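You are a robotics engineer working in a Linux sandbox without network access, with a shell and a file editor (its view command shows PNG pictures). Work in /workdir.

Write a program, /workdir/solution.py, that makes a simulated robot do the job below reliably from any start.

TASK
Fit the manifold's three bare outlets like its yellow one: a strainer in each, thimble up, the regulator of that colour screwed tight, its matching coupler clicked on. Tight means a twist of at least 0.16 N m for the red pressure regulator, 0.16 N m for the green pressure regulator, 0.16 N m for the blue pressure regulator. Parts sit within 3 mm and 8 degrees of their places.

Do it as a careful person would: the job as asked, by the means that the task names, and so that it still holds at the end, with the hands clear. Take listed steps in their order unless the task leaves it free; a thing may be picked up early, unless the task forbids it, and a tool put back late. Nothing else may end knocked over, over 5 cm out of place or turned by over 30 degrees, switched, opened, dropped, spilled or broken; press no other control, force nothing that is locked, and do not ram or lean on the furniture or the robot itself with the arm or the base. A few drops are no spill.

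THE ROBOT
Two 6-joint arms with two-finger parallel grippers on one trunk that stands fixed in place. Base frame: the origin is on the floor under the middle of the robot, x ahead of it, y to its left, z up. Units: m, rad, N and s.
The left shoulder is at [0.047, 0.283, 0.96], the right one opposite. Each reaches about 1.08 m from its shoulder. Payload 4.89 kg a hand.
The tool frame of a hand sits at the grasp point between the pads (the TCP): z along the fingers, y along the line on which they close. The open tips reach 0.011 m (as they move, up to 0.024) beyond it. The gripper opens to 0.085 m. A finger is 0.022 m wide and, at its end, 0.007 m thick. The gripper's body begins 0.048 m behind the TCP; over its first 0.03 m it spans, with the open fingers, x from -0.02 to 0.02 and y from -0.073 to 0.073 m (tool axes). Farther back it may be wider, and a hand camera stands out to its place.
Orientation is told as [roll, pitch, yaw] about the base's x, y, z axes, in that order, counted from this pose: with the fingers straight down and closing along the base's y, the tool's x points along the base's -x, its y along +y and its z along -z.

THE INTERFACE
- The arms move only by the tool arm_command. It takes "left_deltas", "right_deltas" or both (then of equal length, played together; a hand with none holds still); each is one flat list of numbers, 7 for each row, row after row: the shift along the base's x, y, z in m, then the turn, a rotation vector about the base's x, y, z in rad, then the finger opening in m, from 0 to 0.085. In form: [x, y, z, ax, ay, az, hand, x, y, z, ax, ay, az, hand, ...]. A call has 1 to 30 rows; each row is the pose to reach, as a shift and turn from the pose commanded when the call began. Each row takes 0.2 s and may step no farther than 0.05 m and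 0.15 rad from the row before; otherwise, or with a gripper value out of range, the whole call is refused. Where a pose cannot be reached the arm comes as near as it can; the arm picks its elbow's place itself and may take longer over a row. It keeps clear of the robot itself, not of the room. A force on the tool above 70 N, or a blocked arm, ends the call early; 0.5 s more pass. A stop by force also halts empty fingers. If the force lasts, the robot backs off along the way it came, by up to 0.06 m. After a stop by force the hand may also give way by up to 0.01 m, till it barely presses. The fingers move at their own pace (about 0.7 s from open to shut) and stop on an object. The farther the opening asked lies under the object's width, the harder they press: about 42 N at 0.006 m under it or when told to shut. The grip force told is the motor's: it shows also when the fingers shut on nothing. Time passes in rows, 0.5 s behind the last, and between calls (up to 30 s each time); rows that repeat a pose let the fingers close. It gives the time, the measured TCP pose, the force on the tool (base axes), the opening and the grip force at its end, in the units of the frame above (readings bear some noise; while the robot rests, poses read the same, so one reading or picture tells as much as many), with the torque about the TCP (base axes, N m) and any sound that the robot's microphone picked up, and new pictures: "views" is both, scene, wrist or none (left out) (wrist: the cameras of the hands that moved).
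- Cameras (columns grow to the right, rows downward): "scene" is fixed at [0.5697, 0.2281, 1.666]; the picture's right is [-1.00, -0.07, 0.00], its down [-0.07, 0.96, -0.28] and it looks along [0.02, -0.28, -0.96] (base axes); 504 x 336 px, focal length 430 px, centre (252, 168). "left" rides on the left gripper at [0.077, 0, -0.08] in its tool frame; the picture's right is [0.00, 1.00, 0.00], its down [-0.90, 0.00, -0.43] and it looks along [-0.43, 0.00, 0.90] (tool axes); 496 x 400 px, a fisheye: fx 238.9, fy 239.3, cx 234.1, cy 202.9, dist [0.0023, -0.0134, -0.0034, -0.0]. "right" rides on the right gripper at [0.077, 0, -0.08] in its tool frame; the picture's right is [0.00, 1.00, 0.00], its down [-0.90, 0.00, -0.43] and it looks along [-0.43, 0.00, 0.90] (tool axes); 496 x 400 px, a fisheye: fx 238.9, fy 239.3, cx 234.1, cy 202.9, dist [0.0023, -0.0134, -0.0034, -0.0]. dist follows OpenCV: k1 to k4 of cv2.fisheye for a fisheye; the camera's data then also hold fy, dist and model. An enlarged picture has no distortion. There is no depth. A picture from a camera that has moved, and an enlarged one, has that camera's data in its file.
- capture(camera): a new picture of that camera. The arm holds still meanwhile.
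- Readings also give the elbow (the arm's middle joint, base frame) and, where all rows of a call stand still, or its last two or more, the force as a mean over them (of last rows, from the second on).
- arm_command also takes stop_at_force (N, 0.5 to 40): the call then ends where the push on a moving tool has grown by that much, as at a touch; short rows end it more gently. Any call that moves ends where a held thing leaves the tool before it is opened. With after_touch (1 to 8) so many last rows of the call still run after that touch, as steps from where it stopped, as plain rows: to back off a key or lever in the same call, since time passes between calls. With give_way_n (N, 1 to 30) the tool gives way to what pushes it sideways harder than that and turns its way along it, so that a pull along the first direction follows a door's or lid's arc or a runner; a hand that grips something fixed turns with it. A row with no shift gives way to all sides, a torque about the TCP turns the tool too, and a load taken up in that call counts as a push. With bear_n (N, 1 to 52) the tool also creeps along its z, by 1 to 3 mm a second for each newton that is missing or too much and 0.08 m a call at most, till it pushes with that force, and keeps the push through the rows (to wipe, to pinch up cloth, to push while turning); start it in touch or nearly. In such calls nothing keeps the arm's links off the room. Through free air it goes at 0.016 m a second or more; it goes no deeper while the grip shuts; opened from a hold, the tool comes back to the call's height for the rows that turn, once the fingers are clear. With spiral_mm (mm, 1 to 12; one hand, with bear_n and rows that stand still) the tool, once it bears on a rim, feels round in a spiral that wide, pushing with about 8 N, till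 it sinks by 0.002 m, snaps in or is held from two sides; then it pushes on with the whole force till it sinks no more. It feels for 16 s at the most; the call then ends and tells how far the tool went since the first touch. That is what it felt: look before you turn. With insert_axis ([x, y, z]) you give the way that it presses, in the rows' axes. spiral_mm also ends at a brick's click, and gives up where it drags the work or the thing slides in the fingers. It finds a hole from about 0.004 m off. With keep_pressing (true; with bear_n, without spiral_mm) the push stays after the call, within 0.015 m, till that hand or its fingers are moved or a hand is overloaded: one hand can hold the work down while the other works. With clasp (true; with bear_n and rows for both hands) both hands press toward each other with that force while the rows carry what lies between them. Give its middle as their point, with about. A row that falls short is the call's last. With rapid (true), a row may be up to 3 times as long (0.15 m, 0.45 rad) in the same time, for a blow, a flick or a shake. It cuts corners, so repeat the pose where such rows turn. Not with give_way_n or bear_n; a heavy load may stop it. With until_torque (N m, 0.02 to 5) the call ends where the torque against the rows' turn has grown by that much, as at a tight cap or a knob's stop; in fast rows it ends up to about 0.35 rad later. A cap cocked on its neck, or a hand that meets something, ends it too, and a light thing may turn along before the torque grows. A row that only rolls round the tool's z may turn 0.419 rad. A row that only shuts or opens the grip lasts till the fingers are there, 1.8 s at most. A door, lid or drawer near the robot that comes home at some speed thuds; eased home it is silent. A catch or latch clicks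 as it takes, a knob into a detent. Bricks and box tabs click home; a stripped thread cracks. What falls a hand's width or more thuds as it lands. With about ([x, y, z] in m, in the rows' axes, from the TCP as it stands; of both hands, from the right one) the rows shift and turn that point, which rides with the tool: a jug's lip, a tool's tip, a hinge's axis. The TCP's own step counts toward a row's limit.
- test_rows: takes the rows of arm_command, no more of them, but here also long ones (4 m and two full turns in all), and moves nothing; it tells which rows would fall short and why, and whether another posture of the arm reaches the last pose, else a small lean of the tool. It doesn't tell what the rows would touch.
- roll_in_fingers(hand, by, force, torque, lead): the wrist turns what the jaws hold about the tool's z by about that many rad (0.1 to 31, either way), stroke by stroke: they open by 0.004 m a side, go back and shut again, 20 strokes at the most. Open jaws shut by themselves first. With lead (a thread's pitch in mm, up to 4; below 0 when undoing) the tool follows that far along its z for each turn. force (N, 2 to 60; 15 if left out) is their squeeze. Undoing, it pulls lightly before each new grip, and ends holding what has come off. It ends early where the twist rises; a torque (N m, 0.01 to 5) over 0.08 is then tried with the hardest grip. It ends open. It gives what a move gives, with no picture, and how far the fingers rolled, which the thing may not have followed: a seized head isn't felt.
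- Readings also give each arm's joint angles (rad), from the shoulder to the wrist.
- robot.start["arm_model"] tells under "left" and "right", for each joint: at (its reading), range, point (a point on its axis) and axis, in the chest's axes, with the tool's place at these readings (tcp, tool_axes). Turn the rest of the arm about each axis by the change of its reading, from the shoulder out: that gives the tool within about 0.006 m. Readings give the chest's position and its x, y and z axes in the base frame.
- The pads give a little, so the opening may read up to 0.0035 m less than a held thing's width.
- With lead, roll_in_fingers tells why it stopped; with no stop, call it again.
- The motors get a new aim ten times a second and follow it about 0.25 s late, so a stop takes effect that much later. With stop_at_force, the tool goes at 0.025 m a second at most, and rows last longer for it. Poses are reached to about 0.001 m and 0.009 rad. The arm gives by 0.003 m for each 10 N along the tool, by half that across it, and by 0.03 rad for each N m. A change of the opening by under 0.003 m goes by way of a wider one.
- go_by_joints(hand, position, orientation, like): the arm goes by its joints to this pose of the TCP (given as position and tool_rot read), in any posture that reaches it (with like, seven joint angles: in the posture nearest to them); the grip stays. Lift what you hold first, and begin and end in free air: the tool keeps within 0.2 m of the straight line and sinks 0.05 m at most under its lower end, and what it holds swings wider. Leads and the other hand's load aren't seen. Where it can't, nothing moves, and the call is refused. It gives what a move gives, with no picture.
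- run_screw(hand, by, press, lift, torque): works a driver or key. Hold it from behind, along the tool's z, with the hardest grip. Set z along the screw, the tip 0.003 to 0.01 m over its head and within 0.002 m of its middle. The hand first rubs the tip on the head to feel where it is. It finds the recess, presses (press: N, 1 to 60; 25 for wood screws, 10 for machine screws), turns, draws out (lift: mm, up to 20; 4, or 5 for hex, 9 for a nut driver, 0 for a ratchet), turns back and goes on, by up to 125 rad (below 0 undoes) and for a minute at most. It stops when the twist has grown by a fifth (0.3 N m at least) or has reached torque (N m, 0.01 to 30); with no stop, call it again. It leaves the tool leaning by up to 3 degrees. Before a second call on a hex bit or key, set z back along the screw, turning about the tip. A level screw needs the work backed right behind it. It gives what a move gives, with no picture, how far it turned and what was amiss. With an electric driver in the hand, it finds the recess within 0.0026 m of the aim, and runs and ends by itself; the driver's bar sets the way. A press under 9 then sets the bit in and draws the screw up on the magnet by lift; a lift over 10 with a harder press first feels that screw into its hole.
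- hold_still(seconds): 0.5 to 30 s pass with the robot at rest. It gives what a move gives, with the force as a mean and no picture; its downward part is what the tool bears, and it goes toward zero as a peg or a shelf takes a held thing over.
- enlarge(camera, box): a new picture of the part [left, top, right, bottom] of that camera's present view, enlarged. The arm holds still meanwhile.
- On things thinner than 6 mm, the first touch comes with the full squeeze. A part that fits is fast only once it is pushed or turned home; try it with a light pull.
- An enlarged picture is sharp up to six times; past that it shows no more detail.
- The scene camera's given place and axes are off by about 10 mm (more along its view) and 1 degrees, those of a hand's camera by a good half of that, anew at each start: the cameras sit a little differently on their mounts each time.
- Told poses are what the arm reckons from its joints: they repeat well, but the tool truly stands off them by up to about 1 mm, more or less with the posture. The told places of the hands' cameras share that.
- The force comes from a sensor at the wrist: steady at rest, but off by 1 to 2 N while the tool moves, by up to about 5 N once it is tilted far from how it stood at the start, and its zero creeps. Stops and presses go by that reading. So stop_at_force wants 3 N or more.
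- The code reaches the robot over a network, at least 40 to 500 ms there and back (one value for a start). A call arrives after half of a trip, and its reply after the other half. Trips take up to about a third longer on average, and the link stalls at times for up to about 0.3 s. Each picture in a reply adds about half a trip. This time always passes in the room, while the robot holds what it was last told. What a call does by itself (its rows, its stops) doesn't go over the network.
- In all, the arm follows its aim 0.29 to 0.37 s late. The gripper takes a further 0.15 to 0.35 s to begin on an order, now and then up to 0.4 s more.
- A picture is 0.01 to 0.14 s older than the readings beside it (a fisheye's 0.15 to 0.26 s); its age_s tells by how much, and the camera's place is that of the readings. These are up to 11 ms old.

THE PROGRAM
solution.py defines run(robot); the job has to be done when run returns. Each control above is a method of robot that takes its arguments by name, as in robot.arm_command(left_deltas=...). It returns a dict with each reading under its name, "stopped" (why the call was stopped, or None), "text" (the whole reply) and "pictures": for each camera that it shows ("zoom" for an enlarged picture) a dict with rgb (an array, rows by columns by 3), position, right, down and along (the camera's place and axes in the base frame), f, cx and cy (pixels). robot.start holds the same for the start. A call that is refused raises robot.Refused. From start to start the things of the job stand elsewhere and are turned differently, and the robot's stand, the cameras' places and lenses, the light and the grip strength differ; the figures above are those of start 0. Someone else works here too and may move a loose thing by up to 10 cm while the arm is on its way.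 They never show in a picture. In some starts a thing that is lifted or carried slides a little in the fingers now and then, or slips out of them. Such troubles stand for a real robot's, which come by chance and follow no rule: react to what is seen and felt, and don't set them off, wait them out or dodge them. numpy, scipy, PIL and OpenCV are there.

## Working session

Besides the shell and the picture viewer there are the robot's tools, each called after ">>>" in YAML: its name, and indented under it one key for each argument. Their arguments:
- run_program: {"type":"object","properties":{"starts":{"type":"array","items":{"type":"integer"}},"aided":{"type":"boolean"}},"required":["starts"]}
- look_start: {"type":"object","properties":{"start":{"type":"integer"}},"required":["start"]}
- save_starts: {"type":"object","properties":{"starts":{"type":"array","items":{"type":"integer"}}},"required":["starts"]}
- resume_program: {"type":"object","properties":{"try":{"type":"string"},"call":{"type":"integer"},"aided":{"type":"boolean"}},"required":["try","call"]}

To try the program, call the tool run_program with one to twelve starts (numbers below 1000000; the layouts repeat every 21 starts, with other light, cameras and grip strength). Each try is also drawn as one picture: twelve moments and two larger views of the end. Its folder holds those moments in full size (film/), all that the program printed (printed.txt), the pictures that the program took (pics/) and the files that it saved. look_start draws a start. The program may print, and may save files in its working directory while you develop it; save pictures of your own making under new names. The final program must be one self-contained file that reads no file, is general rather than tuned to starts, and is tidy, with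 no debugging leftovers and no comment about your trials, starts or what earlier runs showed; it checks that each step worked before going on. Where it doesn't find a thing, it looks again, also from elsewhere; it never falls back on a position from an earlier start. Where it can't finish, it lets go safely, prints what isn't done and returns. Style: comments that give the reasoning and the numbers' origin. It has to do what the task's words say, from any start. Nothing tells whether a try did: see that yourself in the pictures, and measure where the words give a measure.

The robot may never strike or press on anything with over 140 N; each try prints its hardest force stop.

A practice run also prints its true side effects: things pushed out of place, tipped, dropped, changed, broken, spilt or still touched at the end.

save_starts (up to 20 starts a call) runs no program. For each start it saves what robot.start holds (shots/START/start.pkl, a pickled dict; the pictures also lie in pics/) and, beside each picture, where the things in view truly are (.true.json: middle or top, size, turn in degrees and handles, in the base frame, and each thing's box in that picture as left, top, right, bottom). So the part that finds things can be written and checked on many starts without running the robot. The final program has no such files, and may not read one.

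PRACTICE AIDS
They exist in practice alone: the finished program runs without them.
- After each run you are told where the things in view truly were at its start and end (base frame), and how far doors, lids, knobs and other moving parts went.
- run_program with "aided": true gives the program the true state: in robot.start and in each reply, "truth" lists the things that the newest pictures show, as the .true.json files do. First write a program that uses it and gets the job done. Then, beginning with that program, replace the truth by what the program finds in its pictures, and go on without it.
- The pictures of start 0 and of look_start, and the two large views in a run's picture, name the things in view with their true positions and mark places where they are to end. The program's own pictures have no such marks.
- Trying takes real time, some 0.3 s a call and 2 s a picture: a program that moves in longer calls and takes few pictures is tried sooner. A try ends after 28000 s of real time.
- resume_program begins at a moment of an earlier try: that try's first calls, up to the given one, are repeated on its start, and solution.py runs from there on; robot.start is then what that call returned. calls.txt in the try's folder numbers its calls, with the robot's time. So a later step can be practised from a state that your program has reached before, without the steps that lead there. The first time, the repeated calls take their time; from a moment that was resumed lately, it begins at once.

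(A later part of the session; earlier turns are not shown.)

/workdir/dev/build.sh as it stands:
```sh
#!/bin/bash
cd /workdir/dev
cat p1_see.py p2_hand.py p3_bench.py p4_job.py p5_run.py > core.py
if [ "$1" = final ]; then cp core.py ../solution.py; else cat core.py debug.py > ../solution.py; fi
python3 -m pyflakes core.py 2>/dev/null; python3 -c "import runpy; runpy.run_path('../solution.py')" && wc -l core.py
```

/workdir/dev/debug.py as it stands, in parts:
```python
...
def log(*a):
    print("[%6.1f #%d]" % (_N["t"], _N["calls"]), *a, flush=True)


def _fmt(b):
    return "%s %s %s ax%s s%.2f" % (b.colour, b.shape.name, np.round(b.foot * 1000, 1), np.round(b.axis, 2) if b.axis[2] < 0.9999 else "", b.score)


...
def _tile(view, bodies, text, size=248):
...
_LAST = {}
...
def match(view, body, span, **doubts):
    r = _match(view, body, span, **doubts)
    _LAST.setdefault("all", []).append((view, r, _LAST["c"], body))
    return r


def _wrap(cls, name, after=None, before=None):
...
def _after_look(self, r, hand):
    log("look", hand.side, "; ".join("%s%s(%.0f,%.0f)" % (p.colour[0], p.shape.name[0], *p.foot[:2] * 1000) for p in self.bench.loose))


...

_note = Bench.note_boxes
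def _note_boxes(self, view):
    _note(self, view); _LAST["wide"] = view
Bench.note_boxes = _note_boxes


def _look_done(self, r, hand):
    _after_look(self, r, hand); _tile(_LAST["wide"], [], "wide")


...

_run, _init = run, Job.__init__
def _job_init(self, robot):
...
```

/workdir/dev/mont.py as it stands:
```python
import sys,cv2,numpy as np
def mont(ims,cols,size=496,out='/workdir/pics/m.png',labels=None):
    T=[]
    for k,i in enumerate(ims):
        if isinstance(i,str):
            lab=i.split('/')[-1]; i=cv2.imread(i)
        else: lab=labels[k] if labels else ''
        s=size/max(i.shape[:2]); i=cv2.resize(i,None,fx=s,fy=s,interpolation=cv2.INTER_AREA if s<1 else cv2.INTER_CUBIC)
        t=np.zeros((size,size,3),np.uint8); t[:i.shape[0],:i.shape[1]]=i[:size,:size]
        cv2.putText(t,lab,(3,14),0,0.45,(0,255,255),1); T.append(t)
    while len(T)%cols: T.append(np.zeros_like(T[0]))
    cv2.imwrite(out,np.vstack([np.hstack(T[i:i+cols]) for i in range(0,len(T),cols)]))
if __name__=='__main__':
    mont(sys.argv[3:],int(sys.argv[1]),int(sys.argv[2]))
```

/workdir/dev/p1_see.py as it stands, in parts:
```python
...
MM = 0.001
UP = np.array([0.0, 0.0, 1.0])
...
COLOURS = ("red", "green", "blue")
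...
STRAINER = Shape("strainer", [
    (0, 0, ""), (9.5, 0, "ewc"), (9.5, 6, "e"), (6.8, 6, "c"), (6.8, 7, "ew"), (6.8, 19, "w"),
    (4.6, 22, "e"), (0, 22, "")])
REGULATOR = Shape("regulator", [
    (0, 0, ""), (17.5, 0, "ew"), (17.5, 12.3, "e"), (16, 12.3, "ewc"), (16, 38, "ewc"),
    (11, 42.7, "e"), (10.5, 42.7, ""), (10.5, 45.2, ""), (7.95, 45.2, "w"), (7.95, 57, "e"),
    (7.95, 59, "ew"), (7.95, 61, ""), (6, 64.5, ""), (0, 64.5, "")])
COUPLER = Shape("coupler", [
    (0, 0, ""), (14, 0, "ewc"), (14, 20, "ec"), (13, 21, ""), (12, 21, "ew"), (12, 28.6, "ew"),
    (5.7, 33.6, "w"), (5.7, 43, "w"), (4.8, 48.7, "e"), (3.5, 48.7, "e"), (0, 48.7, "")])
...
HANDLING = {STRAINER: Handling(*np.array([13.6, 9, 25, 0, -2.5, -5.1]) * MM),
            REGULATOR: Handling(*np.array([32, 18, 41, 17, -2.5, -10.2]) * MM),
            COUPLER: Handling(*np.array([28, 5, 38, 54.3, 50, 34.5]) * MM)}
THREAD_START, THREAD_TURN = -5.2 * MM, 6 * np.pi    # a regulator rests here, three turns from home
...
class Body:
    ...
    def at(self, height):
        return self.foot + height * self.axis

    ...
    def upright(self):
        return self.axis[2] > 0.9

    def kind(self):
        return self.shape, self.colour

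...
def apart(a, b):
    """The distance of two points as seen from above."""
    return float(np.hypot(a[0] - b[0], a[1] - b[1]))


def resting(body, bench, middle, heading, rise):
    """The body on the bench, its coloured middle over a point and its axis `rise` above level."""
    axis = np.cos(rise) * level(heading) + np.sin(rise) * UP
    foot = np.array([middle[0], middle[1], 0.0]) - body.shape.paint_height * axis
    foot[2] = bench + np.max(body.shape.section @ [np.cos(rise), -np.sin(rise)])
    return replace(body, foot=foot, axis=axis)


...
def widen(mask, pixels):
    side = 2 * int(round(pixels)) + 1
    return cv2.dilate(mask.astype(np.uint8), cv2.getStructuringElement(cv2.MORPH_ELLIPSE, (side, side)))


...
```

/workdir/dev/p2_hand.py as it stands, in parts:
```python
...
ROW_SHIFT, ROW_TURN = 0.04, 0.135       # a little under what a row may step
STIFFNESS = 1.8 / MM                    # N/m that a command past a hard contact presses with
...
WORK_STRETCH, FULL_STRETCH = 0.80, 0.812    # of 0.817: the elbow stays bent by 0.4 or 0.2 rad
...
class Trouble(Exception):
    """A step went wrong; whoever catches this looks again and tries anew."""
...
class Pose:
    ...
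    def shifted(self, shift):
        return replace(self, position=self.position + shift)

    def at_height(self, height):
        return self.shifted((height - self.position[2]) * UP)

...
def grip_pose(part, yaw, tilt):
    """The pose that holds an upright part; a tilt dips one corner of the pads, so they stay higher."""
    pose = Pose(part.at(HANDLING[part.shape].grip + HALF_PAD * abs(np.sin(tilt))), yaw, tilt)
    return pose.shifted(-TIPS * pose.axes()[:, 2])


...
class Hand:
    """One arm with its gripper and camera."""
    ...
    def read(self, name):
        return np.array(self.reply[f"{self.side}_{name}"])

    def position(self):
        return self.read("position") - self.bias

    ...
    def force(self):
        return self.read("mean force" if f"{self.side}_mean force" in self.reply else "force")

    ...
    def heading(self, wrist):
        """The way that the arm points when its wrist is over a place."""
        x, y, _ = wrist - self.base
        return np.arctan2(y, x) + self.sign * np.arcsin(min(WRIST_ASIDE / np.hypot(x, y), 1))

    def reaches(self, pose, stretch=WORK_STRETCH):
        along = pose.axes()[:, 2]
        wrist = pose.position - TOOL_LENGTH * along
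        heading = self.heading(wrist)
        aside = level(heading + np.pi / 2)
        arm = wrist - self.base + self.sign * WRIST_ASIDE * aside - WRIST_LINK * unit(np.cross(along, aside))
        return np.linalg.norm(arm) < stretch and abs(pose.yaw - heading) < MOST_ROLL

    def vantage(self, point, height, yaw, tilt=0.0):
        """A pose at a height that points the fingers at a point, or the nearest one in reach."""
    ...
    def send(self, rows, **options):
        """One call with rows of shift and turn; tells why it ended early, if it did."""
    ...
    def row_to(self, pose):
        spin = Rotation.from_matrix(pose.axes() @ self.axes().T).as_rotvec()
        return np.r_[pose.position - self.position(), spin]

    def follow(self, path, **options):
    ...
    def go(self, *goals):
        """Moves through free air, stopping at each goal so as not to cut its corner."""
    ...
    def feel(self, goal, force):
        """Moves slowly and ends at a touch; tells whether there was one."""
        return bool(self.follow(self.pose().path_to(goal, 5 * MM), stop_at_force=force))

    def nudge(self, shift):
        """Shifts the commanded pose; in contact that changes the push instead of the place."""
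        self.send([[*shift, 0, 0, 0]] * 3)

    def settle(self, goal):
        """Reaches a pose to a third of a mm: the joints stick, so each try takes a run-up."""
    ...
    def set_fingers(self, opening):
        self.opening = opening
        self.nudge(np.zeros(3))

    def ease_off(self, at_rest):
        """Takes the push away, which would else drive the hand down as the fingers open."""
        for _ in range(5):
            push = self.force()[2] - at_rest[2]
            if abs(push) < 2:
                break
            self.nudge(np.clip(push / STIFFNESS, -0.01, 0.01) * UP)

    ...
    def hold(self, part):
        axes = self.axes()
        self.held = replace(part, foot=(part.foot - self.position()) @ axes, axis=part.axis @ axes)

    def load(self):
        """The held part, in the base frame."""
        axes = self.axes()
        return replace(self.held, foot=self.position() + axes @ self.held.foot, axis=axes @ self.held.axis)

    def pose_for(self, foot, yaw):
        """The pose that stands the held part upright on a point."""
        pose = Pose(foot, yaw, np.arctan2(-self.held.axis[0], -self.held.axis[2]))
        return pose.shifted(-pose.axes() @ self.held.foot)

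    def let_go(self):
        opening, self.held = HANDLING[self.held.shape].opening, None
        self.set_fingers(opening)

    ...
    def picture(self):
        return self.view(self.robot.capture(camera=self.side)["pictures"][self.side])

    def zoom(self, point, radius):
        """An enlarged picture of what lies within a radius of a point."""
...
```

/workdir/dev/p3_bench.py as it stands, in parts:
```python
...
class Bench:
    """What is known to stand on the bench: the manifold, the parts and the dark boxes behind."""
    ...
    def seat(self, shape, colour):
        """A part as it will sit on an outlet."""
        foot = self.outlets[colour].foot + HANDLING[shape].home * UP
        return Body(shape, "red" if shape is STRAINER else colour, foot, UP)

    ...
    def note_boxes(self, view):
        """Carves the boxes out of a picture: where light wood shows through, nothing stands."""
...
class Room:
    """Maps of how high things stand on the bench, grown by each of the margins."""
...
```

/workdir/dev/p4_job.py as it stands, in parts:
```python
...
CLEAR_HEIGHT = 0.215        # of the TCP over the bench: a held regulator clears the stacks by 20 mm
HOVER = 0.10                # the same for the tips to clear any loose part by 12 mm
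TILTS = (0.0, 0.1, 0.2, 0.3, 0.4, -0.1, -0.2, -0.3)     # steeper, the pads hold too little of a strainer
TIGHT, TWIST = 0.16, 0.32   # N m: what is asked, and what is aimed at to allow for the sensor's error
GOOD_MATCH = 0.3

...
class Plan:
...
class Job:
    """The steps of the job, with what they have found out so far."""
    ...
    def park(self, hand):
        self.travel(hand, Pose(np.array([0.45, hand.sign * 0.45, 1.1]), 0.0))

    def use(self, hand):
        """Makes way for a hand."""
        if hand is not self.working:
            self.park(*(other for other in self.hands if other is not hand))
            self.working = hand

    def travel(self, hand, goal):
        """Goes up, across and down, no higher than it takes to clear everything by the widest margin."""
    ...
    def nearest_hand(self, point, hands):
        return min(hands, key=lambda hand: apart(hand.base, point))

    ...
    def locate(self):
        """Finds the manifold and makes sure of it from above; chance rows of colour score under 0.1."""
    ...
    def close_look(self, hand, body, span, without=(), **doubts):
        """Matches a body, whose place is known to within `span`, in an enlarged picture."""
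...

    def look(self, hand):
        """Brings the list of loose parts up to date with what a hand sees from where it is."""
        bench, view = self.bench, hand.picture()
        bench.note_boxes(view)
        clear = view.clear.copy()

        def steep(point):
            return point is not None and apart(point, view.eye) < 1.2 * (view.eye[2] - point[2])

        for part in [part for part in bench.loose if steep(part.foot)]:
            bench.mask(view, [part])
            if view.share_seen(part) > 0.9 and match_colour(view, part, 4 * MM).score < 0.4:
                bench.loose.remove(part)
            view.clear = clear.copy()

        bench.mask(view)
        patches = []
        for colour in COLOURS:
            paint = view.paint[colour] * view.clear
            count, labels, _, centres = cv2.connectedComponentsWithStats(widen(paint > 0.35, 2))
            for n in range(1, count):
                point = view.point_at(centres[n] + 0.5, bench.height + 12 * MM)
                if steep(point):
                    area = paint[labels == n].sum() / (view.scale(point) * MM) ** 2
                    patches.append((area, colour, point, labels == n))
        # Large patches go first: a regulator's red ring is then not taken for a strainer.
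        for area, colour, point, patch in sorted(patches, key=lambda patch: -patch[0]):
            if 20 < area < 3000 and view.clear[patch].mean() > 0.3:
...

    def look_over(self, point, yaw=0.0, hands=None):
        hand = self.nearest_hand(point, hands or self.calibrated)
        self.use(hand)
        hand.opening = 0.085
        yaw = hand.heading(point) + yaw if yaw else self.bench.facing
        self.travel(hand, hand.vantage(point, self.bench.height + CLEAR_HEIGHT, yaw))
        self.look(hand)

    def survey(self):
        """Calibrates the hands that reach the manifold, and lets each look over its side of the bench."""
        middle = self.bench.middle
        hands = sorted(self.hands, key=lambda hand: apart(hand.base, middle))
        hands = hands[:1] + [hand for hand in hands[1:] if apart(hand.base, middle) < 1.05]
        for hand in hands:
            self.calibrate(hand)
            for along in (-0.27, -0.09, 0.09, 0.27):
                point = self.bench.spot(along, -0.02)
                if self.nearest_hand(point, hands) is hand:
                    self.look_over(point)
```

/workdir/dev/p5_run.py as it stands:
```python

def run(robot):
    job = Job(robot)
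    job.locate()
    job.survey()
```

```bash
cd /workdir; cut -c1-290 runs/017_start0/printed.txt; ls runs/017_start0
```

```text
[   0.0 #0] manifold 0.87 [('yellow', array([0.764, 0.12 , 0.787])), ('blue', array([ 0.764, -0.096,  0.787]))]
[   5.8 #3] manifold 0.54 [('yellow', array([0.768, 0.092, 0.787])), ('blue', array([ 0.7623, -0.1239,  0.787 ]))]
[  30.0 #17]    cal pic 7 red c0.91 s0.79 d[ 0.1  0.5 -0.5] | green c0.90 s0.77 d[-0.2  0.3  0.1] | blue c0.94 s0.86 d[-0.   0.1 -0.6]
[  30.0 #17]    cal pic 9 red c0.91 s0.74 d[-0.1 -0.9  1.6] | green c0.90 s0.70 d[ 0.1  0.2 -0.2] | blue c0.90 s0.78 d[-0.   0.1  0.3]
[  30.0 #17]    cal pic 11 red c0.92 s0.77 d[-0.4 -1.2  0.7] | green c0.92 s0.73 d[-0.2 -0.5  0.5] | blue c0.92 s0.76 d[-0.1 -0.3  0.5]
[  30.0 #17]    cal pic 13 red c0.93 s0.81 d[ 0.1  0.2 -0.4] | green c0.91 s0.80 d[-0.3  0.1  0.2] | blue c0.93 s0.88 d[-0.4  0.1  0.4]
[  30.0 #17]    cal pic 15 red c0.95 s0.87 d[-0.2 -0.   0.2] | green c0.91 s0.82 d[-0.3  0.3  0.6] | blue c0.91 s0.77 d[-0.  -0.5 -0.3]
[  30.0 #17]    cal pic 17 red c0.93 s0.82 d[ 0.2 -0.1  0.5] | green c0.90 s0.79 d[ 0.3 -0.4 -0.9] | blue c0.92 s0.79 d[ 0.2 -0.3 -0.5]
[  30.0 #17] calibrated right mount [ 1.1 -5.6 -1.8 -8.   4.3  9.7] bias [0. 0. 0.] middle [ 0.7748 -0.0091  0.7887] gains [0.9917 1.     0.9895]
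[  34.1 #20]    exam pic 20 blue regulator [ 524.6 -318.3  721.7] ax s0.12 c0.68 d[ 2.7  5.1 -0. ] | blue coupler [ 490.2 -358.9  721.7] ax s0.04 c0.63 d[ -4.6 -11.3   0. ]
[  34.1 #21]    exam pic 21 green regulator [693.3 -44.  721.7] ax s0.78 c0.93 d[ 0.4 -1.2  0. ] | green coupler [695.4 -40.4 721.7] ax s0.15 c0.66 d[-1.9 -2.6  0. ]
[  34.1 #22]    exam pic 22 red regulator [ 617.3 -134.5  721.7] ax s0.67 c0.94 d[0.8 0.2 0. ] | red coupler [ 613.2 -138.2  721.7] ax s0.13 c0.67 d[3.2 1.1 0. ] | red strainer [ 615.7 -128.4  721.7] ax s0.12 c0.56 d[-2.2  4.   0. ]
[  34.1 #23]    exam pic 23 blue regulator [633.2  19.9 721.7] ax s0.67 c0.83 d[ 1.7 -2.8 -0. ] | blue coupler [629.4  31.1 721.7] ax s0.14 c0.77 d[ 0.8 -1.   0. ]
[  34.1 #24]    exam pic 24 red regulator [685.3 157.3 721.7] ax s0.15 c0.62 d[ 1.7 -3.  -0. ] | red coupler [688.8 170.7 721.7] ax s0.72 c0.91 d[-0.2 -4.2  0. ] | red strainer [684.  175.4 721.7] ax s0.22 c0.69 d[-3.2 -1.5 -0. ]
[  34.1 #25]    exam pic 25 green regulator [ 620.6 -206.1  721.7] ax s0.11 c0.58 d[-2.  -0.1  0. ] | green coupler [ 621.3 -207.6  721.7] ax s0.76 c0.90 d[1.9 2.5 0. ]
[  34.1 #26]    exam pic 26 blue regulator [701.6 100.2 721.7] ax s0.14 c0.48 d[ 3.5 -0.1  0. ] | blue coupler [704.4 105.9 721.7] ax s0.60 c0.74 d[-0.6 -6.4  0. ]
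[  34.1 #27]    exam pic 27 red regulator [746.5  14.8 721.7] ax s0.08 c0.35 d[2.1 2.9 0. ] | red coupler [746.3  18.  721.7] ax s0.09 c0.52 d[ 0.4 -1.  -0. ] | red strainer [741.1  17.4 721.7] ax s0.67 c0.79 d[-1.  -1.2  0. ]
[  34.1 #27] look right gr(693,-44); rr(617,-134); br(633,20); rc(689,171); gc(621,-208); bc(704,106); rs(741,17)
[  39.6 #30]    exam pic 30 blue regulator [ 538.9 -536.8  721.7] ax s0.02 c0.64 d[ 1.6 -3.6  0. ] | blue coupler [ 535.9 -558.6  721.7] ax s0.03 c0.56 d[ 5.2 12.3 -0. ]
[  39.6 #31]    exam pic 31 blue regulator [ 521.2 -440.3  721.7] ax s0.11 c0.68 d[-7.9 -4.1 -0. ] | blue coupler [ 513.7 -453.8  721.7] ax s0.04 c0.56 d[-6.4 -7.7 -0. ]
[  39.6 #31] look right gr(693,-44); rr(617,-134); br(633,20); rc(689,171); gc(621,-208); bc(704,106)
[  64.0 #45]    cal pic 35 red c0.89 s0.76 d[-0.1 -0.   0.3] | green c0.90 s0.76 d[ 0.1  0.  -0.5] | blue c0.94 s0.85 d[ 0.1 -0.1 -0.5]
[  64.0 #45]    cal pic 37 red c0.87 s0.67 d[ 0.1 -0.6  0.9] | green c0.91 s0.77 d[ 0.   0.1 -0.1] | blue c0.91 s0.87 d[ 0.1 -0.   0.4]
[  64.0 #45]    cal pic 39 red c0.91 s0.75 d[-0.4 -0.3  0.3] | green c0.90 s0.75 d[-0.1  0.2 -0.1] | blue c0.91 s0.79 d[-0.1 -0.1  0.3]
[  64.0 #45]    cal pic 41 red c0.93 s0.81 d[ 0.3  0.1 -0.2] | green c0.92 s0.79 d[ 0.8 -0.  -0.7] | blue c0.94 s0.89 d[ 0.1 -0.   0.1]
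[  64.0 #45]    cal pic 43 red c0.93 s0.78 d[-0.2  0.2  0.4] | green c0.92 s0.81 d[-0.3  0.3  0.4] | blue c0.90 s0.78 d[-0.1 -0.6 -0.5]
[  64.0 #45]    cal pic 45 red c0.91 s0.84 d[0.2 0.1 0.4] | green c0.91 s0.77 d[ 0.3 -0.2 -0.5] | blue c0.92 s0.79 d[0.2 0.  0.1]
[  64.0 #45] calibrated left mount [  3.7   0.6 -12.   -2.1   4.8   0.3] bias [ 0.7 -0.7 -1.2] middle [ 0.7748 -0.0091  0.7887] gains [1.0245 1.     0.9744]
[  68.2 #48]    exam pic 48 red regulator [840.9 514.3 721.7] ax s0.14 c0.42 d[-1.2 -7.8 -0. ] | red coupler [853.1 523.6 721.7] ax s0.16 c0.48 d[-2.8 -8.5  0. ] | red strainer [855.9 522.3 721.7] ax s0.18 c0.54 d[ 0.2 -7.5  0. ]
[  68.2 #49]    exam pic 49 red regulator [871.8 340.8 721.7] ax s0.15 c0.46 d[ 1. -1.  0.] | red coupler [870.  357.8 721.7] ax s0.20 c0.58 d[-0.8  1.8  0. ] | red strainer [869.3 364.1 721.7] ax s0.30 c0.72 d[0.4 1.6 0. ]
[  68.2 #50]    exam pic 50 red regulator [1038.4  306.6  721.7] ax s0.12 c0.52 d[ 8.2 -4.8  0. ] | red coupler [1050.8  315.9  721.7] ax s0.21 c0.56 d[ 8.  -2.4 -0. ] | red strainer [982.9 293.6 721.7] ax s0.18 c0.58 d[-6.4 -2.4  0. ]
[  68.2 #51]    exam pic 51 red regulator [1007.9  261.1  721.7] ax s0.11 c0.38 d[-5.  -0.7 -0. ] | red coupler [1006.8  235.5  721.7] ax s0.08 c0.40 d[-9.4 -0.8 -0. ] | red strainer [997.5 225.2 721.7] ax s0.16 c0.57 d[-2.1 -0.7 -0. ]
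[  68.2 #52]    exam pic 52 red regulator [993.7 226.  721.7] ax s0.11 c0.38 d[ 1.3  1.6 -0. ] | red coupler [1001.4  223.7  721.7] ax s0.11 c0.45 d[ 0.6 -0.5 -0. ] | red strainer [996.9 226.1 721.7] ax s0.20 c0.58 d[-4.   1.8 -0. ]
[  68.2 #53]    exam pic 53 red regulator [1037.6  303.5  721.7] ax s0.11 c0.52 d[7.2 6.  0. ] | red coupler [1054.4  303.1  721.7] ax s0.08 c0.50 d[ 8.4  6.2 -0. ] | red strainer [983.4 288.6 721.7] ax s0.20 c0.57 d[-9.3  3.  -0. ]
[  68.2 #54]    exam pic 54 red regulator [746.1  25.2 721.7] ax s0.13 c0.40 d[ 0.7 -1.6  0. ] | red coupler [746.   16.1 721.7] ax s0.20 c0.56 d[-0.6 -0.   0. ] | red strainer [741.1  17.7 721.7] ax s0.77 c0.90 d[-0.8  2.5  0. ]
[  68.2 #54] look left gr(693,-44); rr(617,-134); br(633,20); rc(689,171); gc(621,-208); bc(704,106); rs(869,364); rs(741,18)
[  73.7 #57]    exam pic 57 blue regulator [ 522.4 -199.2  721.7] ax s0.22 c0.67 d[-1.9 -2.7 -0. ] | blue coupler [ 515.4 -218.8  721.7] ax s0.13 c0.57 d[-0.4 -1.6  0. ]
[  73.7 #57] look left gr(693,-44); rr(617,-134); br(633,20); rc(689,171); gc(621,-208); rs(869,364); rs(741,18)
[  73.7 #57] end, real seconds 69 cpu 8
calls.txt
film
film.png
pics
printed.txt
solution.py
state.pkl
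v0007_0.jpg
v0009_1.jpg
v0011_2.jpg
v0013_3.jpg
v0015_4.jpg
v0017_5.jpg
v0019_14.jpg
v0020_6.jpg
v0021_7.jpg
v0022_8.jpg
v0023_9.jpg
v0024_10.jpg
v0025_11.jpg
v0026_12.jpg
v0027_13.jpg
v0029_17.jpg
v0030_15.jpg
v0031_16.jpg
v0035_18.jpg
v0037_19.jpg
v0039_20.jpg
v0041_21.jpg
v0043_22.jpg
v0045_23.jpg
v0047_31.jpg
v0048_24.jpg
v0049_25.jpg
v0050_26.jpg
v0051_27.jpg
v0052_28.jpg
v0053_29.jpg
v0054_30.jpg
v0056_33.jpg
v0057_32.jpg
```

```bash
cd /workdir/runs/017_start0; python3 ../../dev/mont.py 3 496 v0007_0.jpg v0011_2.jpg v0013_3.jpg v0019_14.jpg v0029_17.jpg v0047_31.jpg v0056_33.jpg v0049_25.jpg v0026_12.jpg
```

```text
(no output)
```

View /workdir/pics/m.png

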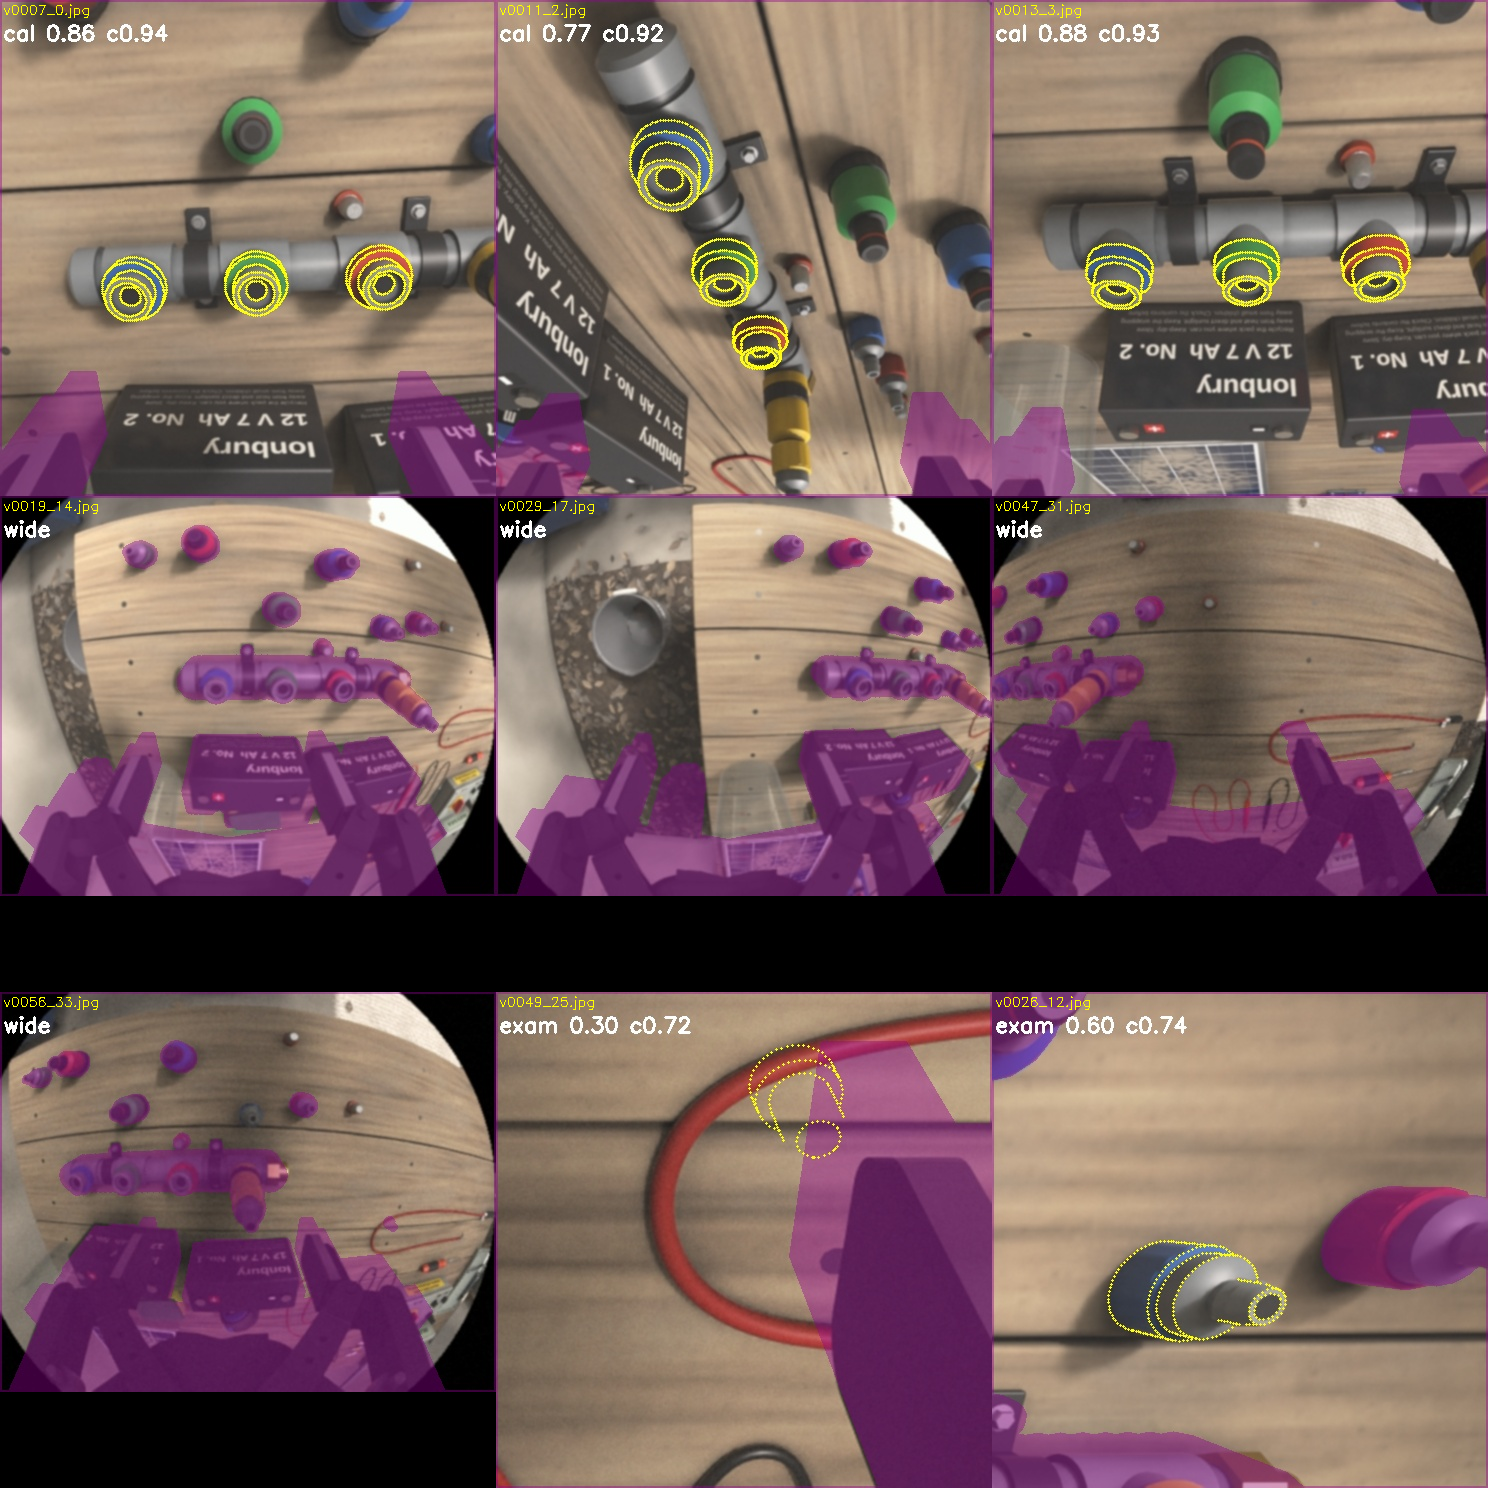

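```bash
cd /workdir/dev; python3 - <<'E'
s=open('p4_job.py').read()
s=s.replace('GOOD_MATCH = 0.3','GOOD_MATCH = 0.42')
s=s.replace('''    def look(self, hand):
        """Brings the list of loose parts up to date with what a hand sees from where it is."""
        bench, view = self.bench, hand.picture()
        bench.note_boxes(view)
''','''    def look(self, hand, centre, radius):
        """Brings the list of loose parts up to date round a point of the bench."""
        bench, view = self.bench, hand.zoom(centre, radius)
''')
s=s.replace("return point is not None and apart(point, view.eye) < 1.2 * (view.eye[2] - point[2])","return point is not None and apart(point, view.eye) < 1.4 * (view.eye[2] - point[2])")
s=s.replace("widen(paint > 0.35, 2))","widen(paint > 0.3, 3))")
a=s.index('    def look_over(');b=s.index('    def survey(')
s=s[:a]+'''    def look_over(self, point, hands, turned=0.0):
        """Looks down on a point and on both sides of it; the plain picture is too coarse for a strainer."""
        bench, hand = self.bench, self.nearest_hand(point, hands)
        self.use(hand)
        hand.opening = 0.085
        yaw = hand.heading(point) + turned if turned else bench.facing
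        self.travel(hand, hand.vantage(point, bench.height + CLEAR_HEIGHT, yaw))
        bench.note_boxes(hand.picture())
        for behind in (-0.09, 0.05):
            self.look(hand, point + behind * bench.behind, 0.125)

'''+s[b:]
s=s.replace("self.look_over(point)\n","self.look_over(point, hands)\n")
s+='''
    def search(self, kind, last_seen):
        """Looks for a part that is not where it was seen: round that place, then everywhere."""
        bench = self.bench
        places = [] if last_seen is None else [(last_seen * [1, 1, 0] + bench.height * UP, 0.0)]
        # Turned far round, the camera stands over the far side and sees behind the manifold.
        for behind, turned in ((-0.02, 0.0), (0.02, 2.2), (-0.12, -1.2)):
            row = bench.spot(np.array([0.0, -0.18, 0.18, -0.36, 0.36]), behind)
            near = bench.middle if last_seen is None else last_seen
            places += [(point, turned) for point in sorted(row, key=lambda point: apart(point, near))]
        for point, turned in places:
            self.look_over(point, self.calibrated, turned)
            if any(part.kind() == kind for part in bench.loose):
                return True
        return False

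    # Planning

    def yaw_costs(self, hand, room, part, tilt):
        """The yaws at which a hand might hold a part, and what each costs; out of reach is endless."""
        yaws = hand.heading(part.foot) + np.arange(-2.6, 2.61, 0.13)
        costs = np.full(len(yaws), np.inf)
        for n, yaw in enumerate(yaws):
            pose = grip_pose(part, yaw, tilt)
            if hand.reaches(pose) and hand.reaches(pose.at_height(self.bench.height + CLEAR_HEIGHT), FULL_STRETCH):
                costs[n] = room.cost(pose, HANDLING[part.shape].opening)
        return yaws, costs

    def best_yaw(self, hand, room, part, tilt):
        yaws, costs = self.yaw_costs(hand, room, part, tilt)
        # Other things equal, the camera stays on the robot's side, with the clearest view.
        costs += 0.4 * np.abs(yaws - self.bench.facing)
        return costs.min(), yaws[costs.argmin()]

    def plan(self, part, goal, under=()):
        """The easiest way to take a part to a goal; the tilt stays, as the part has to stay upright."""
        here, there = Room(self.bench, [part]), Room(self.bench, [part, *under])
        best = Plan(np.inf, None, 0.0, 0.0, 0.0)
        for tilt, hand in itertools.product(sorted(TILTS, key=abs), self.calibrated):
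            cost = 5 * abs(tilt) + 0.5 * (hand is not self.working)
            if cost < best.cost:
                pick, pick_yaw = self.best_yaw(hand, here, part, tilt)
                place, place_yaw = self.best_yaw(hand, there, goal, tilt)
                if cost + pick + place < best.cost:
                    best = Plan(cost + pick + place, hand, tilt, pick_yaw, place_yaw)
        return best

    def free_spot(self, part, hands, near):
        """A part's place on clear bench in front of the manifold, in easy reach and near a point."""
        bench = self.bench
        columns = bench.columns([part])

        def cost(spot):
            gap = np.min(np.linalg.norm(columns[:, :2] - spot[:2], axis=1) - columns[:, 2])
            stretch = max(apart(hand.base, spot) for hand in hands)
            return 20 * max(0.07 - gap, 0) + 10 * max(stretch - 0.82, 0) + apart(spot, near)

        spots = bench.spot(*np.mgrid[-0.2:0.21:0.02, -0.15:-0.06:0.02]).reshape(-1, 3)
        return replace(part, foot=min(spots, key=cost), axis=UP)

    # Handling a part

    def pick(self, hand, part, yaw, tilt):
        bench, way = self.bench, HANDLING[part.shape]
        self.use(hand)
        hand.opening = way.opening
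        self.travel(hand, grip_pose(part, yaw, tilt).at_height(bench.height + HOVER))
        # Somebody may have moved the part or put another beside it, so the last look is from here.
        known = list(bench.loose)
        self.look(hand, part.foot, 0.085)
        if part not in bench.loose:
            raise Trouble("the part is no longer where it was")
        seen = self.close_look(hand, part, 5 * MM)
        if seen.score > GOOD_MATCH:
            part.foot = seen.foot
        pose = grip_pose(part, yaw, tilt)
        if bench.loose != known and Room(bench, [part]).cost(pose, way.opening) > 1:
            raise Trouble("something new stands by the part")
        hand.go(pose.at_height(bench.height + HOVER - 5 * MM))
        bench.loose.remove(part)
        if hand.feel(pose, 6) and hand.position()[2] > pose.position[2] + 2 * MM:
            raise Trouble("the fingers met something on the way down")
        hand.set_fingers(0.0)
        # The pads give, so the opening reads up to 1.5 mm less than the width that they hold.
        if abs(hand.read("width") + 0.6 * MM - way.width) > 2 * MM:
            raise Trouble("the fingers did not close on the part")
        hand.hold(part)
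        hand.held.foot[1] = 0.0     # the fingers have pushed it to their middle

    def check_load(self, hand):
        """Measures how the part sits in the fingers, for it may have slid."""
        part = hand.load()
        view = hand.zoom(part.at(part.shape.height / 2), part.shape.radius + part.shape.height / 3 + 6 * MM)
        seen = match(view, part, 8 * MM, rise=2 * MM, lean=0.05)
        if seen.score > GOOD_MATCH:
            hand.hold(seen)

    def insert(self, hand, colour, yaw):
        """Sets the held part on an outlet; a coupler is also clicked home."""
        bench, shape = self.bench, hand.held.shape
        way, stack = HANDLING[shape], bench.stack(colour)
        rim = stack[0].foot.copy()
        # From 30 mm over its entry the part leaves the seat in view.
        self.travel(hand, hand.pose_for(rim + (way.entry + 30 * MM) * UP, yaw))
        self.check_load(hand)
        under = stack[-1] if shape is COUPLER else stack[0]
        seen = self.close_look(hand, under, 3 * MM, stack[:stack.index(under)], rise=0.5 * MM)
        if seen.score > GOOD_MATCH:
            rim[:2] = seen.foot[:2]

        def pose(height):
            return hand.pose_for(rim + height * UP, yaw)

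        def depth():
            return hand.load().foot[2] - rim[2]

        hand.go(pose(way.entry + 6 * MM))
        hand.settle(pose(way.entry + 6 * MM))
        at_rest = hand.force()
        rest = THREAD_START if shape is REGULATOR else way.home
        # A chamfer's knock can end the move early, so it goes on while it gets deeper.
        for _ in range(3):
            before = depth()
            hand.feel(hand.pose().shifted((rest - 5 * MM - before) * UP), 6)
            hand.ease_off(at_rest)
            if depth() < way.inside or depth() > before - MM:
                break
        if depth() > way.inside:
            hand.send([np.zeros(6)] * 3, bear_n=8, spiral_mm=4, insert_axis=[0, 0, -1])
            hand.ease_off(at_rest)
        if depth() > way.inside:
            raise Trouble("the part did not go in")
        if shape is COUPLER:
            self.click(hand, at_rest, depth() - way.home)
        else:
            hand.feel(hand.pose().shifted(-8 * MM * UP), 6)
            hand.ease_off(at_rest)
        part = replace(hand.load(), foot=rim + rest * UP, axis=UP)
        hand.let_go()
        bench.fitted[colour].append(part)

    def click(self, hand, at_rest, way_left):
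        """Pushes a coupler home: it snaps at about 16 N, and slides in the fingers from about 34 N."""
        hand.feel(hand.pose().shifted(-(way_left + 24 / STIFFNESS) * UP), 22)
        snapped = "snap" in hand.reply["text"]
        hand.ease_off(at_rest)
        if not snapped:
            raise Trouble("the coupler did not click")

    def put_down(self, hand, spot, yaw):
        """Stands the held part on the bench."""
        self.travel(hand, hand.pose_for(spot + 15 * MM * UP, yaw))
        self.check_load(hand)
        hand.go(hand.pose_for(spot + 8 * MM * UP, yaw))
        at_rest = hand.force()
        hand.feel(hand.pose_for(spot - 6 * MM * UP, yaw), 4)
        hand.ease_off(at_rest)
        part = hand.load()
        hand.let_go()
        self.bench.loose.append(resting(part, self.bench.height, part.foot, 0.0, np.pi / 2))

    # Screwing

    def plan_strokes(self, colour):
        """The hand and tilt that give the longest stroke round a regulator, and that stroke's yaws."""
        regulator, room = self.bench.seat(REGULATOR, colour), Room(self.bench, self.bench.stack(colour))
        options = []
        for tilt, hand in itertools.product(TILTS[:5], self.calibrated):
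            yaws, costs = self.yaw_costs(hand, room, regulator, tilt)
            for free, stroke in itertools.groupby(zip(yaws, costs), key=lambda entry: entry[1] < 5):
                stroke = [yaw for yaw, _ in stroke][::-1]
                if free and len(stroke) > 4:
                    # The seconds that all strokes take: 6 for each new grip, and a tilt is worth avoiding.
                    seconds = 6 * THREAD_TURN / (stroke[0] - stroke[-1]) + 100 * tilt + 15 * (hand is not self.working)
                    options.append((seconds, hand, tilt, stroke))
        if not options:
            raise Trouble("there is no room to turn the regulator")
        return min(options, key=lambda option: option[0])[1:]

    def screw(self, colour):
        """Runs a regulator down with a light grip, which slips before it can strip, and then tightens it."""
        stack, way = self.bench.stack(colour), HANDLING[REGULATOR]
        hand, tilt, yaws = self.plan_strokes(colour)
        regulator, rim = stack[-1], stack[0].foot[2]
        self.use(hand)
        hand.opening = way.opening
        above = grip_pose(regulator, yaws[len(yaws) // 2], tilt).shifted(60 * MM * UP)
        self.travel(hand, above)
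        seen = self.close_look(hand, regulator, 4 * MM, stack, rise=0.5 * MM)
        if seen.score < GOOD_MATCH:
            raise Trouble("the regulator does not show on its outlet")
        regulator.foot[:2] = seen.foot[:2]
        pitch = (THREAD_START - way.home) / THREAD_TURN

        def arc(yaws, push=0.0):
            return [grip_pose(regulator, yaw, tilt).shifted(-push / STIFFNESS * UP) for yaw in yaws]

        def twist():
            # The torque about the regulator's axis, which a tilted hand's TCP is beside.
            lever = hand.position() - regulator.foot
            return (hand.read("wrist_torque") + np.cross(lever, hand.force()))[2]

        hand.feel(arc([above.yaw])[0], 6)
        turned = 0.0
        while turned < 2 * THREAD_TURN:
            hand.follow(arc(np.linspace(hand.pose().yaw, yaws[0], 2 + int(abs(yaws[0] - hand.pose().yaw) / ROW_TURN))[1:]))
            at_rest, slack = hand.force(), twist()
            hand.set_fingers(way.width - 3 * MM)
            hand.nudge(-4 / STIFFNESS * UP)
            hand.follow(arc(yaws[1:]), until_torque=0.1)
            stroke = yaws[0] - hand.pose().yaw
            turned += stroke
            regulator.foot[2] = max(regulator.foot[2] - pitch * stroke, rim + way.home)
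            print("stroke", stroke, turned, twist(), slack, hand.force(), hand.read("finger_force"), hand.position())
            reached = 0.0
            if twist() - slack > 0.08 or turned > 1.2 * THREAD_TURN:
                hand.set_fingers(0.0)
                # The twist grows by about 12 N m a radian once the nut is seated.
                for _ in range(12):
                    if reached > TWIST:
                        break
                    pose = hand.pose()
                    hand.follow(arc([pose.yaw - 0.02]))
                    reached = twist() - slack
                    print("  tighten", reached, hand.pose().yaw)
            hand.ease_off(at_rest)
            hand.set_fingers(way.opening)
            if reached > TWIST:
                regulator.foot[2] = rim + way.home
                return
        raise Trouble("the regulator does not get tight")

    def inspect(self, hand, colour):
        """Draws the hand off an outlet and checks that its last part sits as it should."""
        stack = self.bench.stack(colour)
        part, pose = stack[-1], hand.pose()
        hand.go(pose.shifted((part.shape.height + 10 * MM) * UP))
        seen = self.close_look(hand, part, 4 * MM, stack, lean=0.05)
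        return seen

    # The whole job

    def next_move(self, shape, colours, failures):
        """Of the parts that are still to go on these outlets, the easiest, with its outlet and plan."""
        bench = self.bench
        parts = sorted((part for part in bench.loose if part.shape is shape), key=lambda part: part.foot @ bench.along)
        if shape is STRAINER:
            # Strainers are all alike, so they go to the outlets in the order in which they stand.
            pairs = zip(parts, sorted(colours, key=lambda colour: bench.outlets[colour].foot @ bench.along))
        else:
            pairs = [(part, part.colour) for part in parts if part.colour in colours]
        moves = [(part, colour, self.plan(part, bench.seat(shape, colour), bench.stack(colour)))
                 for part, colour in pairs]
        return min(moves, key=lambda move: min(move[2].cost, 50) + 5 * failures[move[1]], default=None)

    def fit(self, part, colour, plan):
        if plan.hand is None:
            # No one grip serves for both places, so the part is first stood where it is easy to get at.
            spot = self.free_spot(part, self.calibrated, self.bench.outlets[colour].foot)
            plan = self.plan(part, spot)
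            if plan.hand is None:
                raise Trouble("there is no room to grip the part")
            self.pick(plan.hand, part, plan.pick_yaw, plan.tilt)
            self.put_down(plan.hand, spot.foot, plan.place_yaw)
            return
        self.pick(plan.hand, part, plan.pick_yaw, plan.tilt)
        self.insert(plan.hand, colour, plan.place_yaw)
        if part.shape is REGULATOR:
            self.screw(colour)
        self.inspect(self.working, colour)
        self.done[colour].append(part.shape)

    def recover(self):
        """Gets the working hand empty and clear after a step went wrong."""
        hand = self.working
        if hand.held is not None:
            part = hand.load()
            spot = self.free_spot(part, [hand], part.foot)
            _, yaw = self.best_yaw(hand, Room(self.bench), spot, hand.pose().tilt)
            self.put_down(hand, spot.foot, yaw)
        elif hand.opening == 0:
            hand.set_fingers(float(hand.read("width")) + 10 * MM)

    def stage(self, shape, earlier):
        """Puts one kind of part on every outlet that is ready for it."""
        failures, last_seen = dict.fromkeys(COLOURS, 0), None
        while colours := [colour for colour in COLOURS if self.done[colour] == earlier and failures[colour] < 6]:
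            colour = colours[0]
            try:
                move = self.next_move(shape, colours, failures)
                if move is None:
                    if not self.search(self.bench.seat(shape, colour).kind(), last_seen):
                        failures[colour] += 3
                    continue
                colour, last_seen = move[1], move[0].foot
                self.fit(*move)
            except Trouble as trouble:
                print(f"{shape.name} for the {colour} outlet: {trouble}")
                failures[colour] += 1
                self.recover()
'''
open('p4_job.py','w').write(s)
open('p5_run.py','w').write('''

def run(robot):
    job = Job(robot)
    job.locate()
    job.survey()
    steps = [STRAINER, REGULATOR, COUPLER]
    for n, shape in enumerate(steps):
        job.stage(shape, steps[:n])
    job.park(job.working)
    print({colour: [shape.name for shape in done] for colour, done in job.done.items()})
''')
d=open('debug.py').read()
d=d.replace('''_note = Bench.note_boxes
def _note_boxes(self, view):
    _note(self, view); _LAST["wide"] = view
Bench.note_boxes = _note_boxes


def _look_done(self, r, hand):
    _after_look(self, r, hand); _tile(_LAST["wide"], [], "wide")
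''','''_zoom = Hand.zoom
def _zoom2(self, point, radius):
    v = _zoom(self, point, radius)
    if radius > 0.08: _LAST["wide"] = v
    return v
Hand.zoom = _zoom2


def _look_done(self, r, hand, *a):
    _after_look(self, r, hand); _tile(_LAST["wide"], [], "wide")
''')
d=d.replace('''_run, _init =''','''_wrap(Job, "pick", lambda s, r, h, *a: log("   held", h.held.foot * 1000, h.held.axis, "w", h.read("width"), h.read("finger_force")))
_wrap(Job, "check_load", lambda s, r, h, *a: log("   held", h.held.foot * 1000, h.held.axis, "w", h.read("width")))
_wrap(Hand, "let_go", None, lambda s: log("   let go at", _fmt(s.load()), "F", s.force()))
_wrap(Hand, "settle", lambda s, r, g: log("   settled", s.row_to(g) * 1000))
_wrap(Job, "fit", None, lambda s, p, c, x: log("=== FIT", _fmt(p), "->", c, x.hand and "%s cost %.1f tilt %.2f yaws %.2f %.2f" % (x.hand.side, x.cost, x.tilt, x.pick_yaw, x.place_yaw)))
_wrap(Job, "plan_strokes", lambda s, r, c: log("   strokes", r[0].side, r[1], round(r[2][0], 2), round(r[2][-1], 2)))
_run, _init =''')
open('debug.py','w').write(d)
E
./build.sh
```

```text
1333 core.py
```

>>> run_program:
  starts: [0]

```text
start 0: the program ran to its end; ended at 3820 s after 2488 calls; force stops 0; side effects: none; picture: runs/018_start0/film.png
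truly, at the start (base frame, m): thimble strainer middle [0.686, 0.245, 0.731], turned 5.0 degrees; thimble strainer middle [0.742, 0.016, 0.731], turned -27.0 degrees; thimble strainer middle [0.605, 0.152, 0.731], turned -29.0 degrees; red pressure regulator middle [0.617, -0.134, 0.752], turned -59.0 degrees; red hose coupler middle [0.691, 0.169, 0.744], turned 37.0 degrees; green pressure regulator middle [0.693, -0.045, 0.752], turned -22.0 degrees; green hose coupler middle [0.62, -0.207, 0.744], turned 42.0 degrees; blue pressure regulator middle [0.634, 0.02, 0.752], turned -19.0 degrees; blue hose coupler middle [0.706, 0.105, 0.744], turned -174.0 degrees
truly, at the end (base frame, m): red pressure regulator middle [0.775, 0.026, 0.809], turned -13.0 degrees; red hose coupler middle [0.775, 0.026, 0.846], turned 56.0 degrees; green pressure regulator middle [0.775, -0.046, 0.809], turned -24.0 degrees; green hose coupler middle [0.62, -0.207, 0.744], turned 42.0 degrees; blue pressure regulator middle [0.775, -0.118, 0.809], turned -15.0 degrees; blue hose coupler middle [0.775, -0.118, 0.846], turned 155.0 degrees
tool changed by as much as was asked; the commanded pose now lies on the row's line, as far along as the tool got ['heard: snap'] [0.7755, 0.027, 0.8524] F [0.1, 0.6, 1.2] T [-0.12, 0.09, 0.01] w 0.0281 []
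[3787.2 #2468]    let go at red coupler [775.8  26.8 823.2] ax s0.76 F [0.1 0.6 1.2]
[3788.9 #2469] == inspect ['right', 'red']
[3790.5 #2471]    close pic 2471 red coupler [775.2  26.4 823.6] ax s0.72 c0.83 d[-0. -0.  0.]
[3790.5 #2471] === FIT blue coupler [705.6 105.5 722.1] ax s0.76 -> blue right cost 0.8 tilt 0.10 yaws 0.52 -0.03
[3790.5 #2471] == pick ['right', 'blue coupler [705.6 105.5 722.1] ax s0.76', np.float64(0.5215446554052889), 0.1]
[3794.1 #2473] look right gc(621,-207); bc(706,106)
[3794.1 #2474]    close pic 2474 blue coupler [706.2 105.4 722.1] ax s0.74 c0.84 d[ 0.6 -0.1  0. ]
[3799.9 #2476]     {'stop_at_force': 6} -> None [] [0.7047, 0.1041, 0.7518] F [0.63, 0.42, 1.07] T [-0.02, 0.12, 0.03] w 0.0377 []
[3801.7 #2477]    held [ 1.1115  0.     29.8655] [-0.1028  0.004  -0.9947] w 0.0276 41.7
[3801.7 #2477] == insert ['right', 'blue', np.float64(-0.03287625241690209)]
[3805.1 #2478] == check_load ['right']
[3805.1 #2479]    check_load pic 2479 blue coupler [ 775.8 -117.3  873.5] ax s0.68 c0.94 d[ 0.1 -0.3  0.3]
[3805.1 #2479]    held [ 0.9713 -0.2742 29.6221] [-0.1007 -0.0019 -0.9949] w 0.0276
[3805.1 #2480]    close pic 2480 blue regulator [ 775.4 -117.6  778.4] ax s0.78 c0.94 d[-0.2 -0.1 -0.5]
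[3807.1 #2481]    settled [ 0.1697 -0.1356 -0.1515  1.9926  0.049   2.3253]
[3808.9 #2482]     {'stop_at_force': 6} -> stopped in row 6 (right hand): the force on the tool changed by as much as was asked; the commanded pose now lies on the row's line, as far along as the tool got [] [0.7736, -0.1171, 0.8621] F [1.3, 0.3, -2.6] T [0.01, 0.16, 0.01] w 0.0276 []
[3812.1 #2484]     {'stop_at_force': 22} -> stopped in row 6 (right hand): the force on the tool changed by as much as was asked; the commanded pose now lies on the row's line, as far along as the tool got ['heard: snap'] [0.7734, -0.1172, 0.8531] F [-1.0, 0.7, 1.8] T [-0.16, 0.07, 0.0] w 0.0276 []
[3812.1 #2484]    let go at blue coupler [ 775.5 -117.4  823.5] ax s0.68 F [-1.   0.7  1.8]
[3813.9 #2485] == inspect ['right', 'blue']
[3815.5 #2487]    close pic 2487 blue coupler [ 775.1 -117.5  823.6] ax s0.70 c0.83 d[-0.2  0.   0. ]
{'red': ['strainer', 'regulator', 'coupler'], 'green': ['strainer'], 'blue': ['strainer', 'regulator', 'coupler']}
[3819.9 #2488] end, real seconds 3859 cpu 30
```

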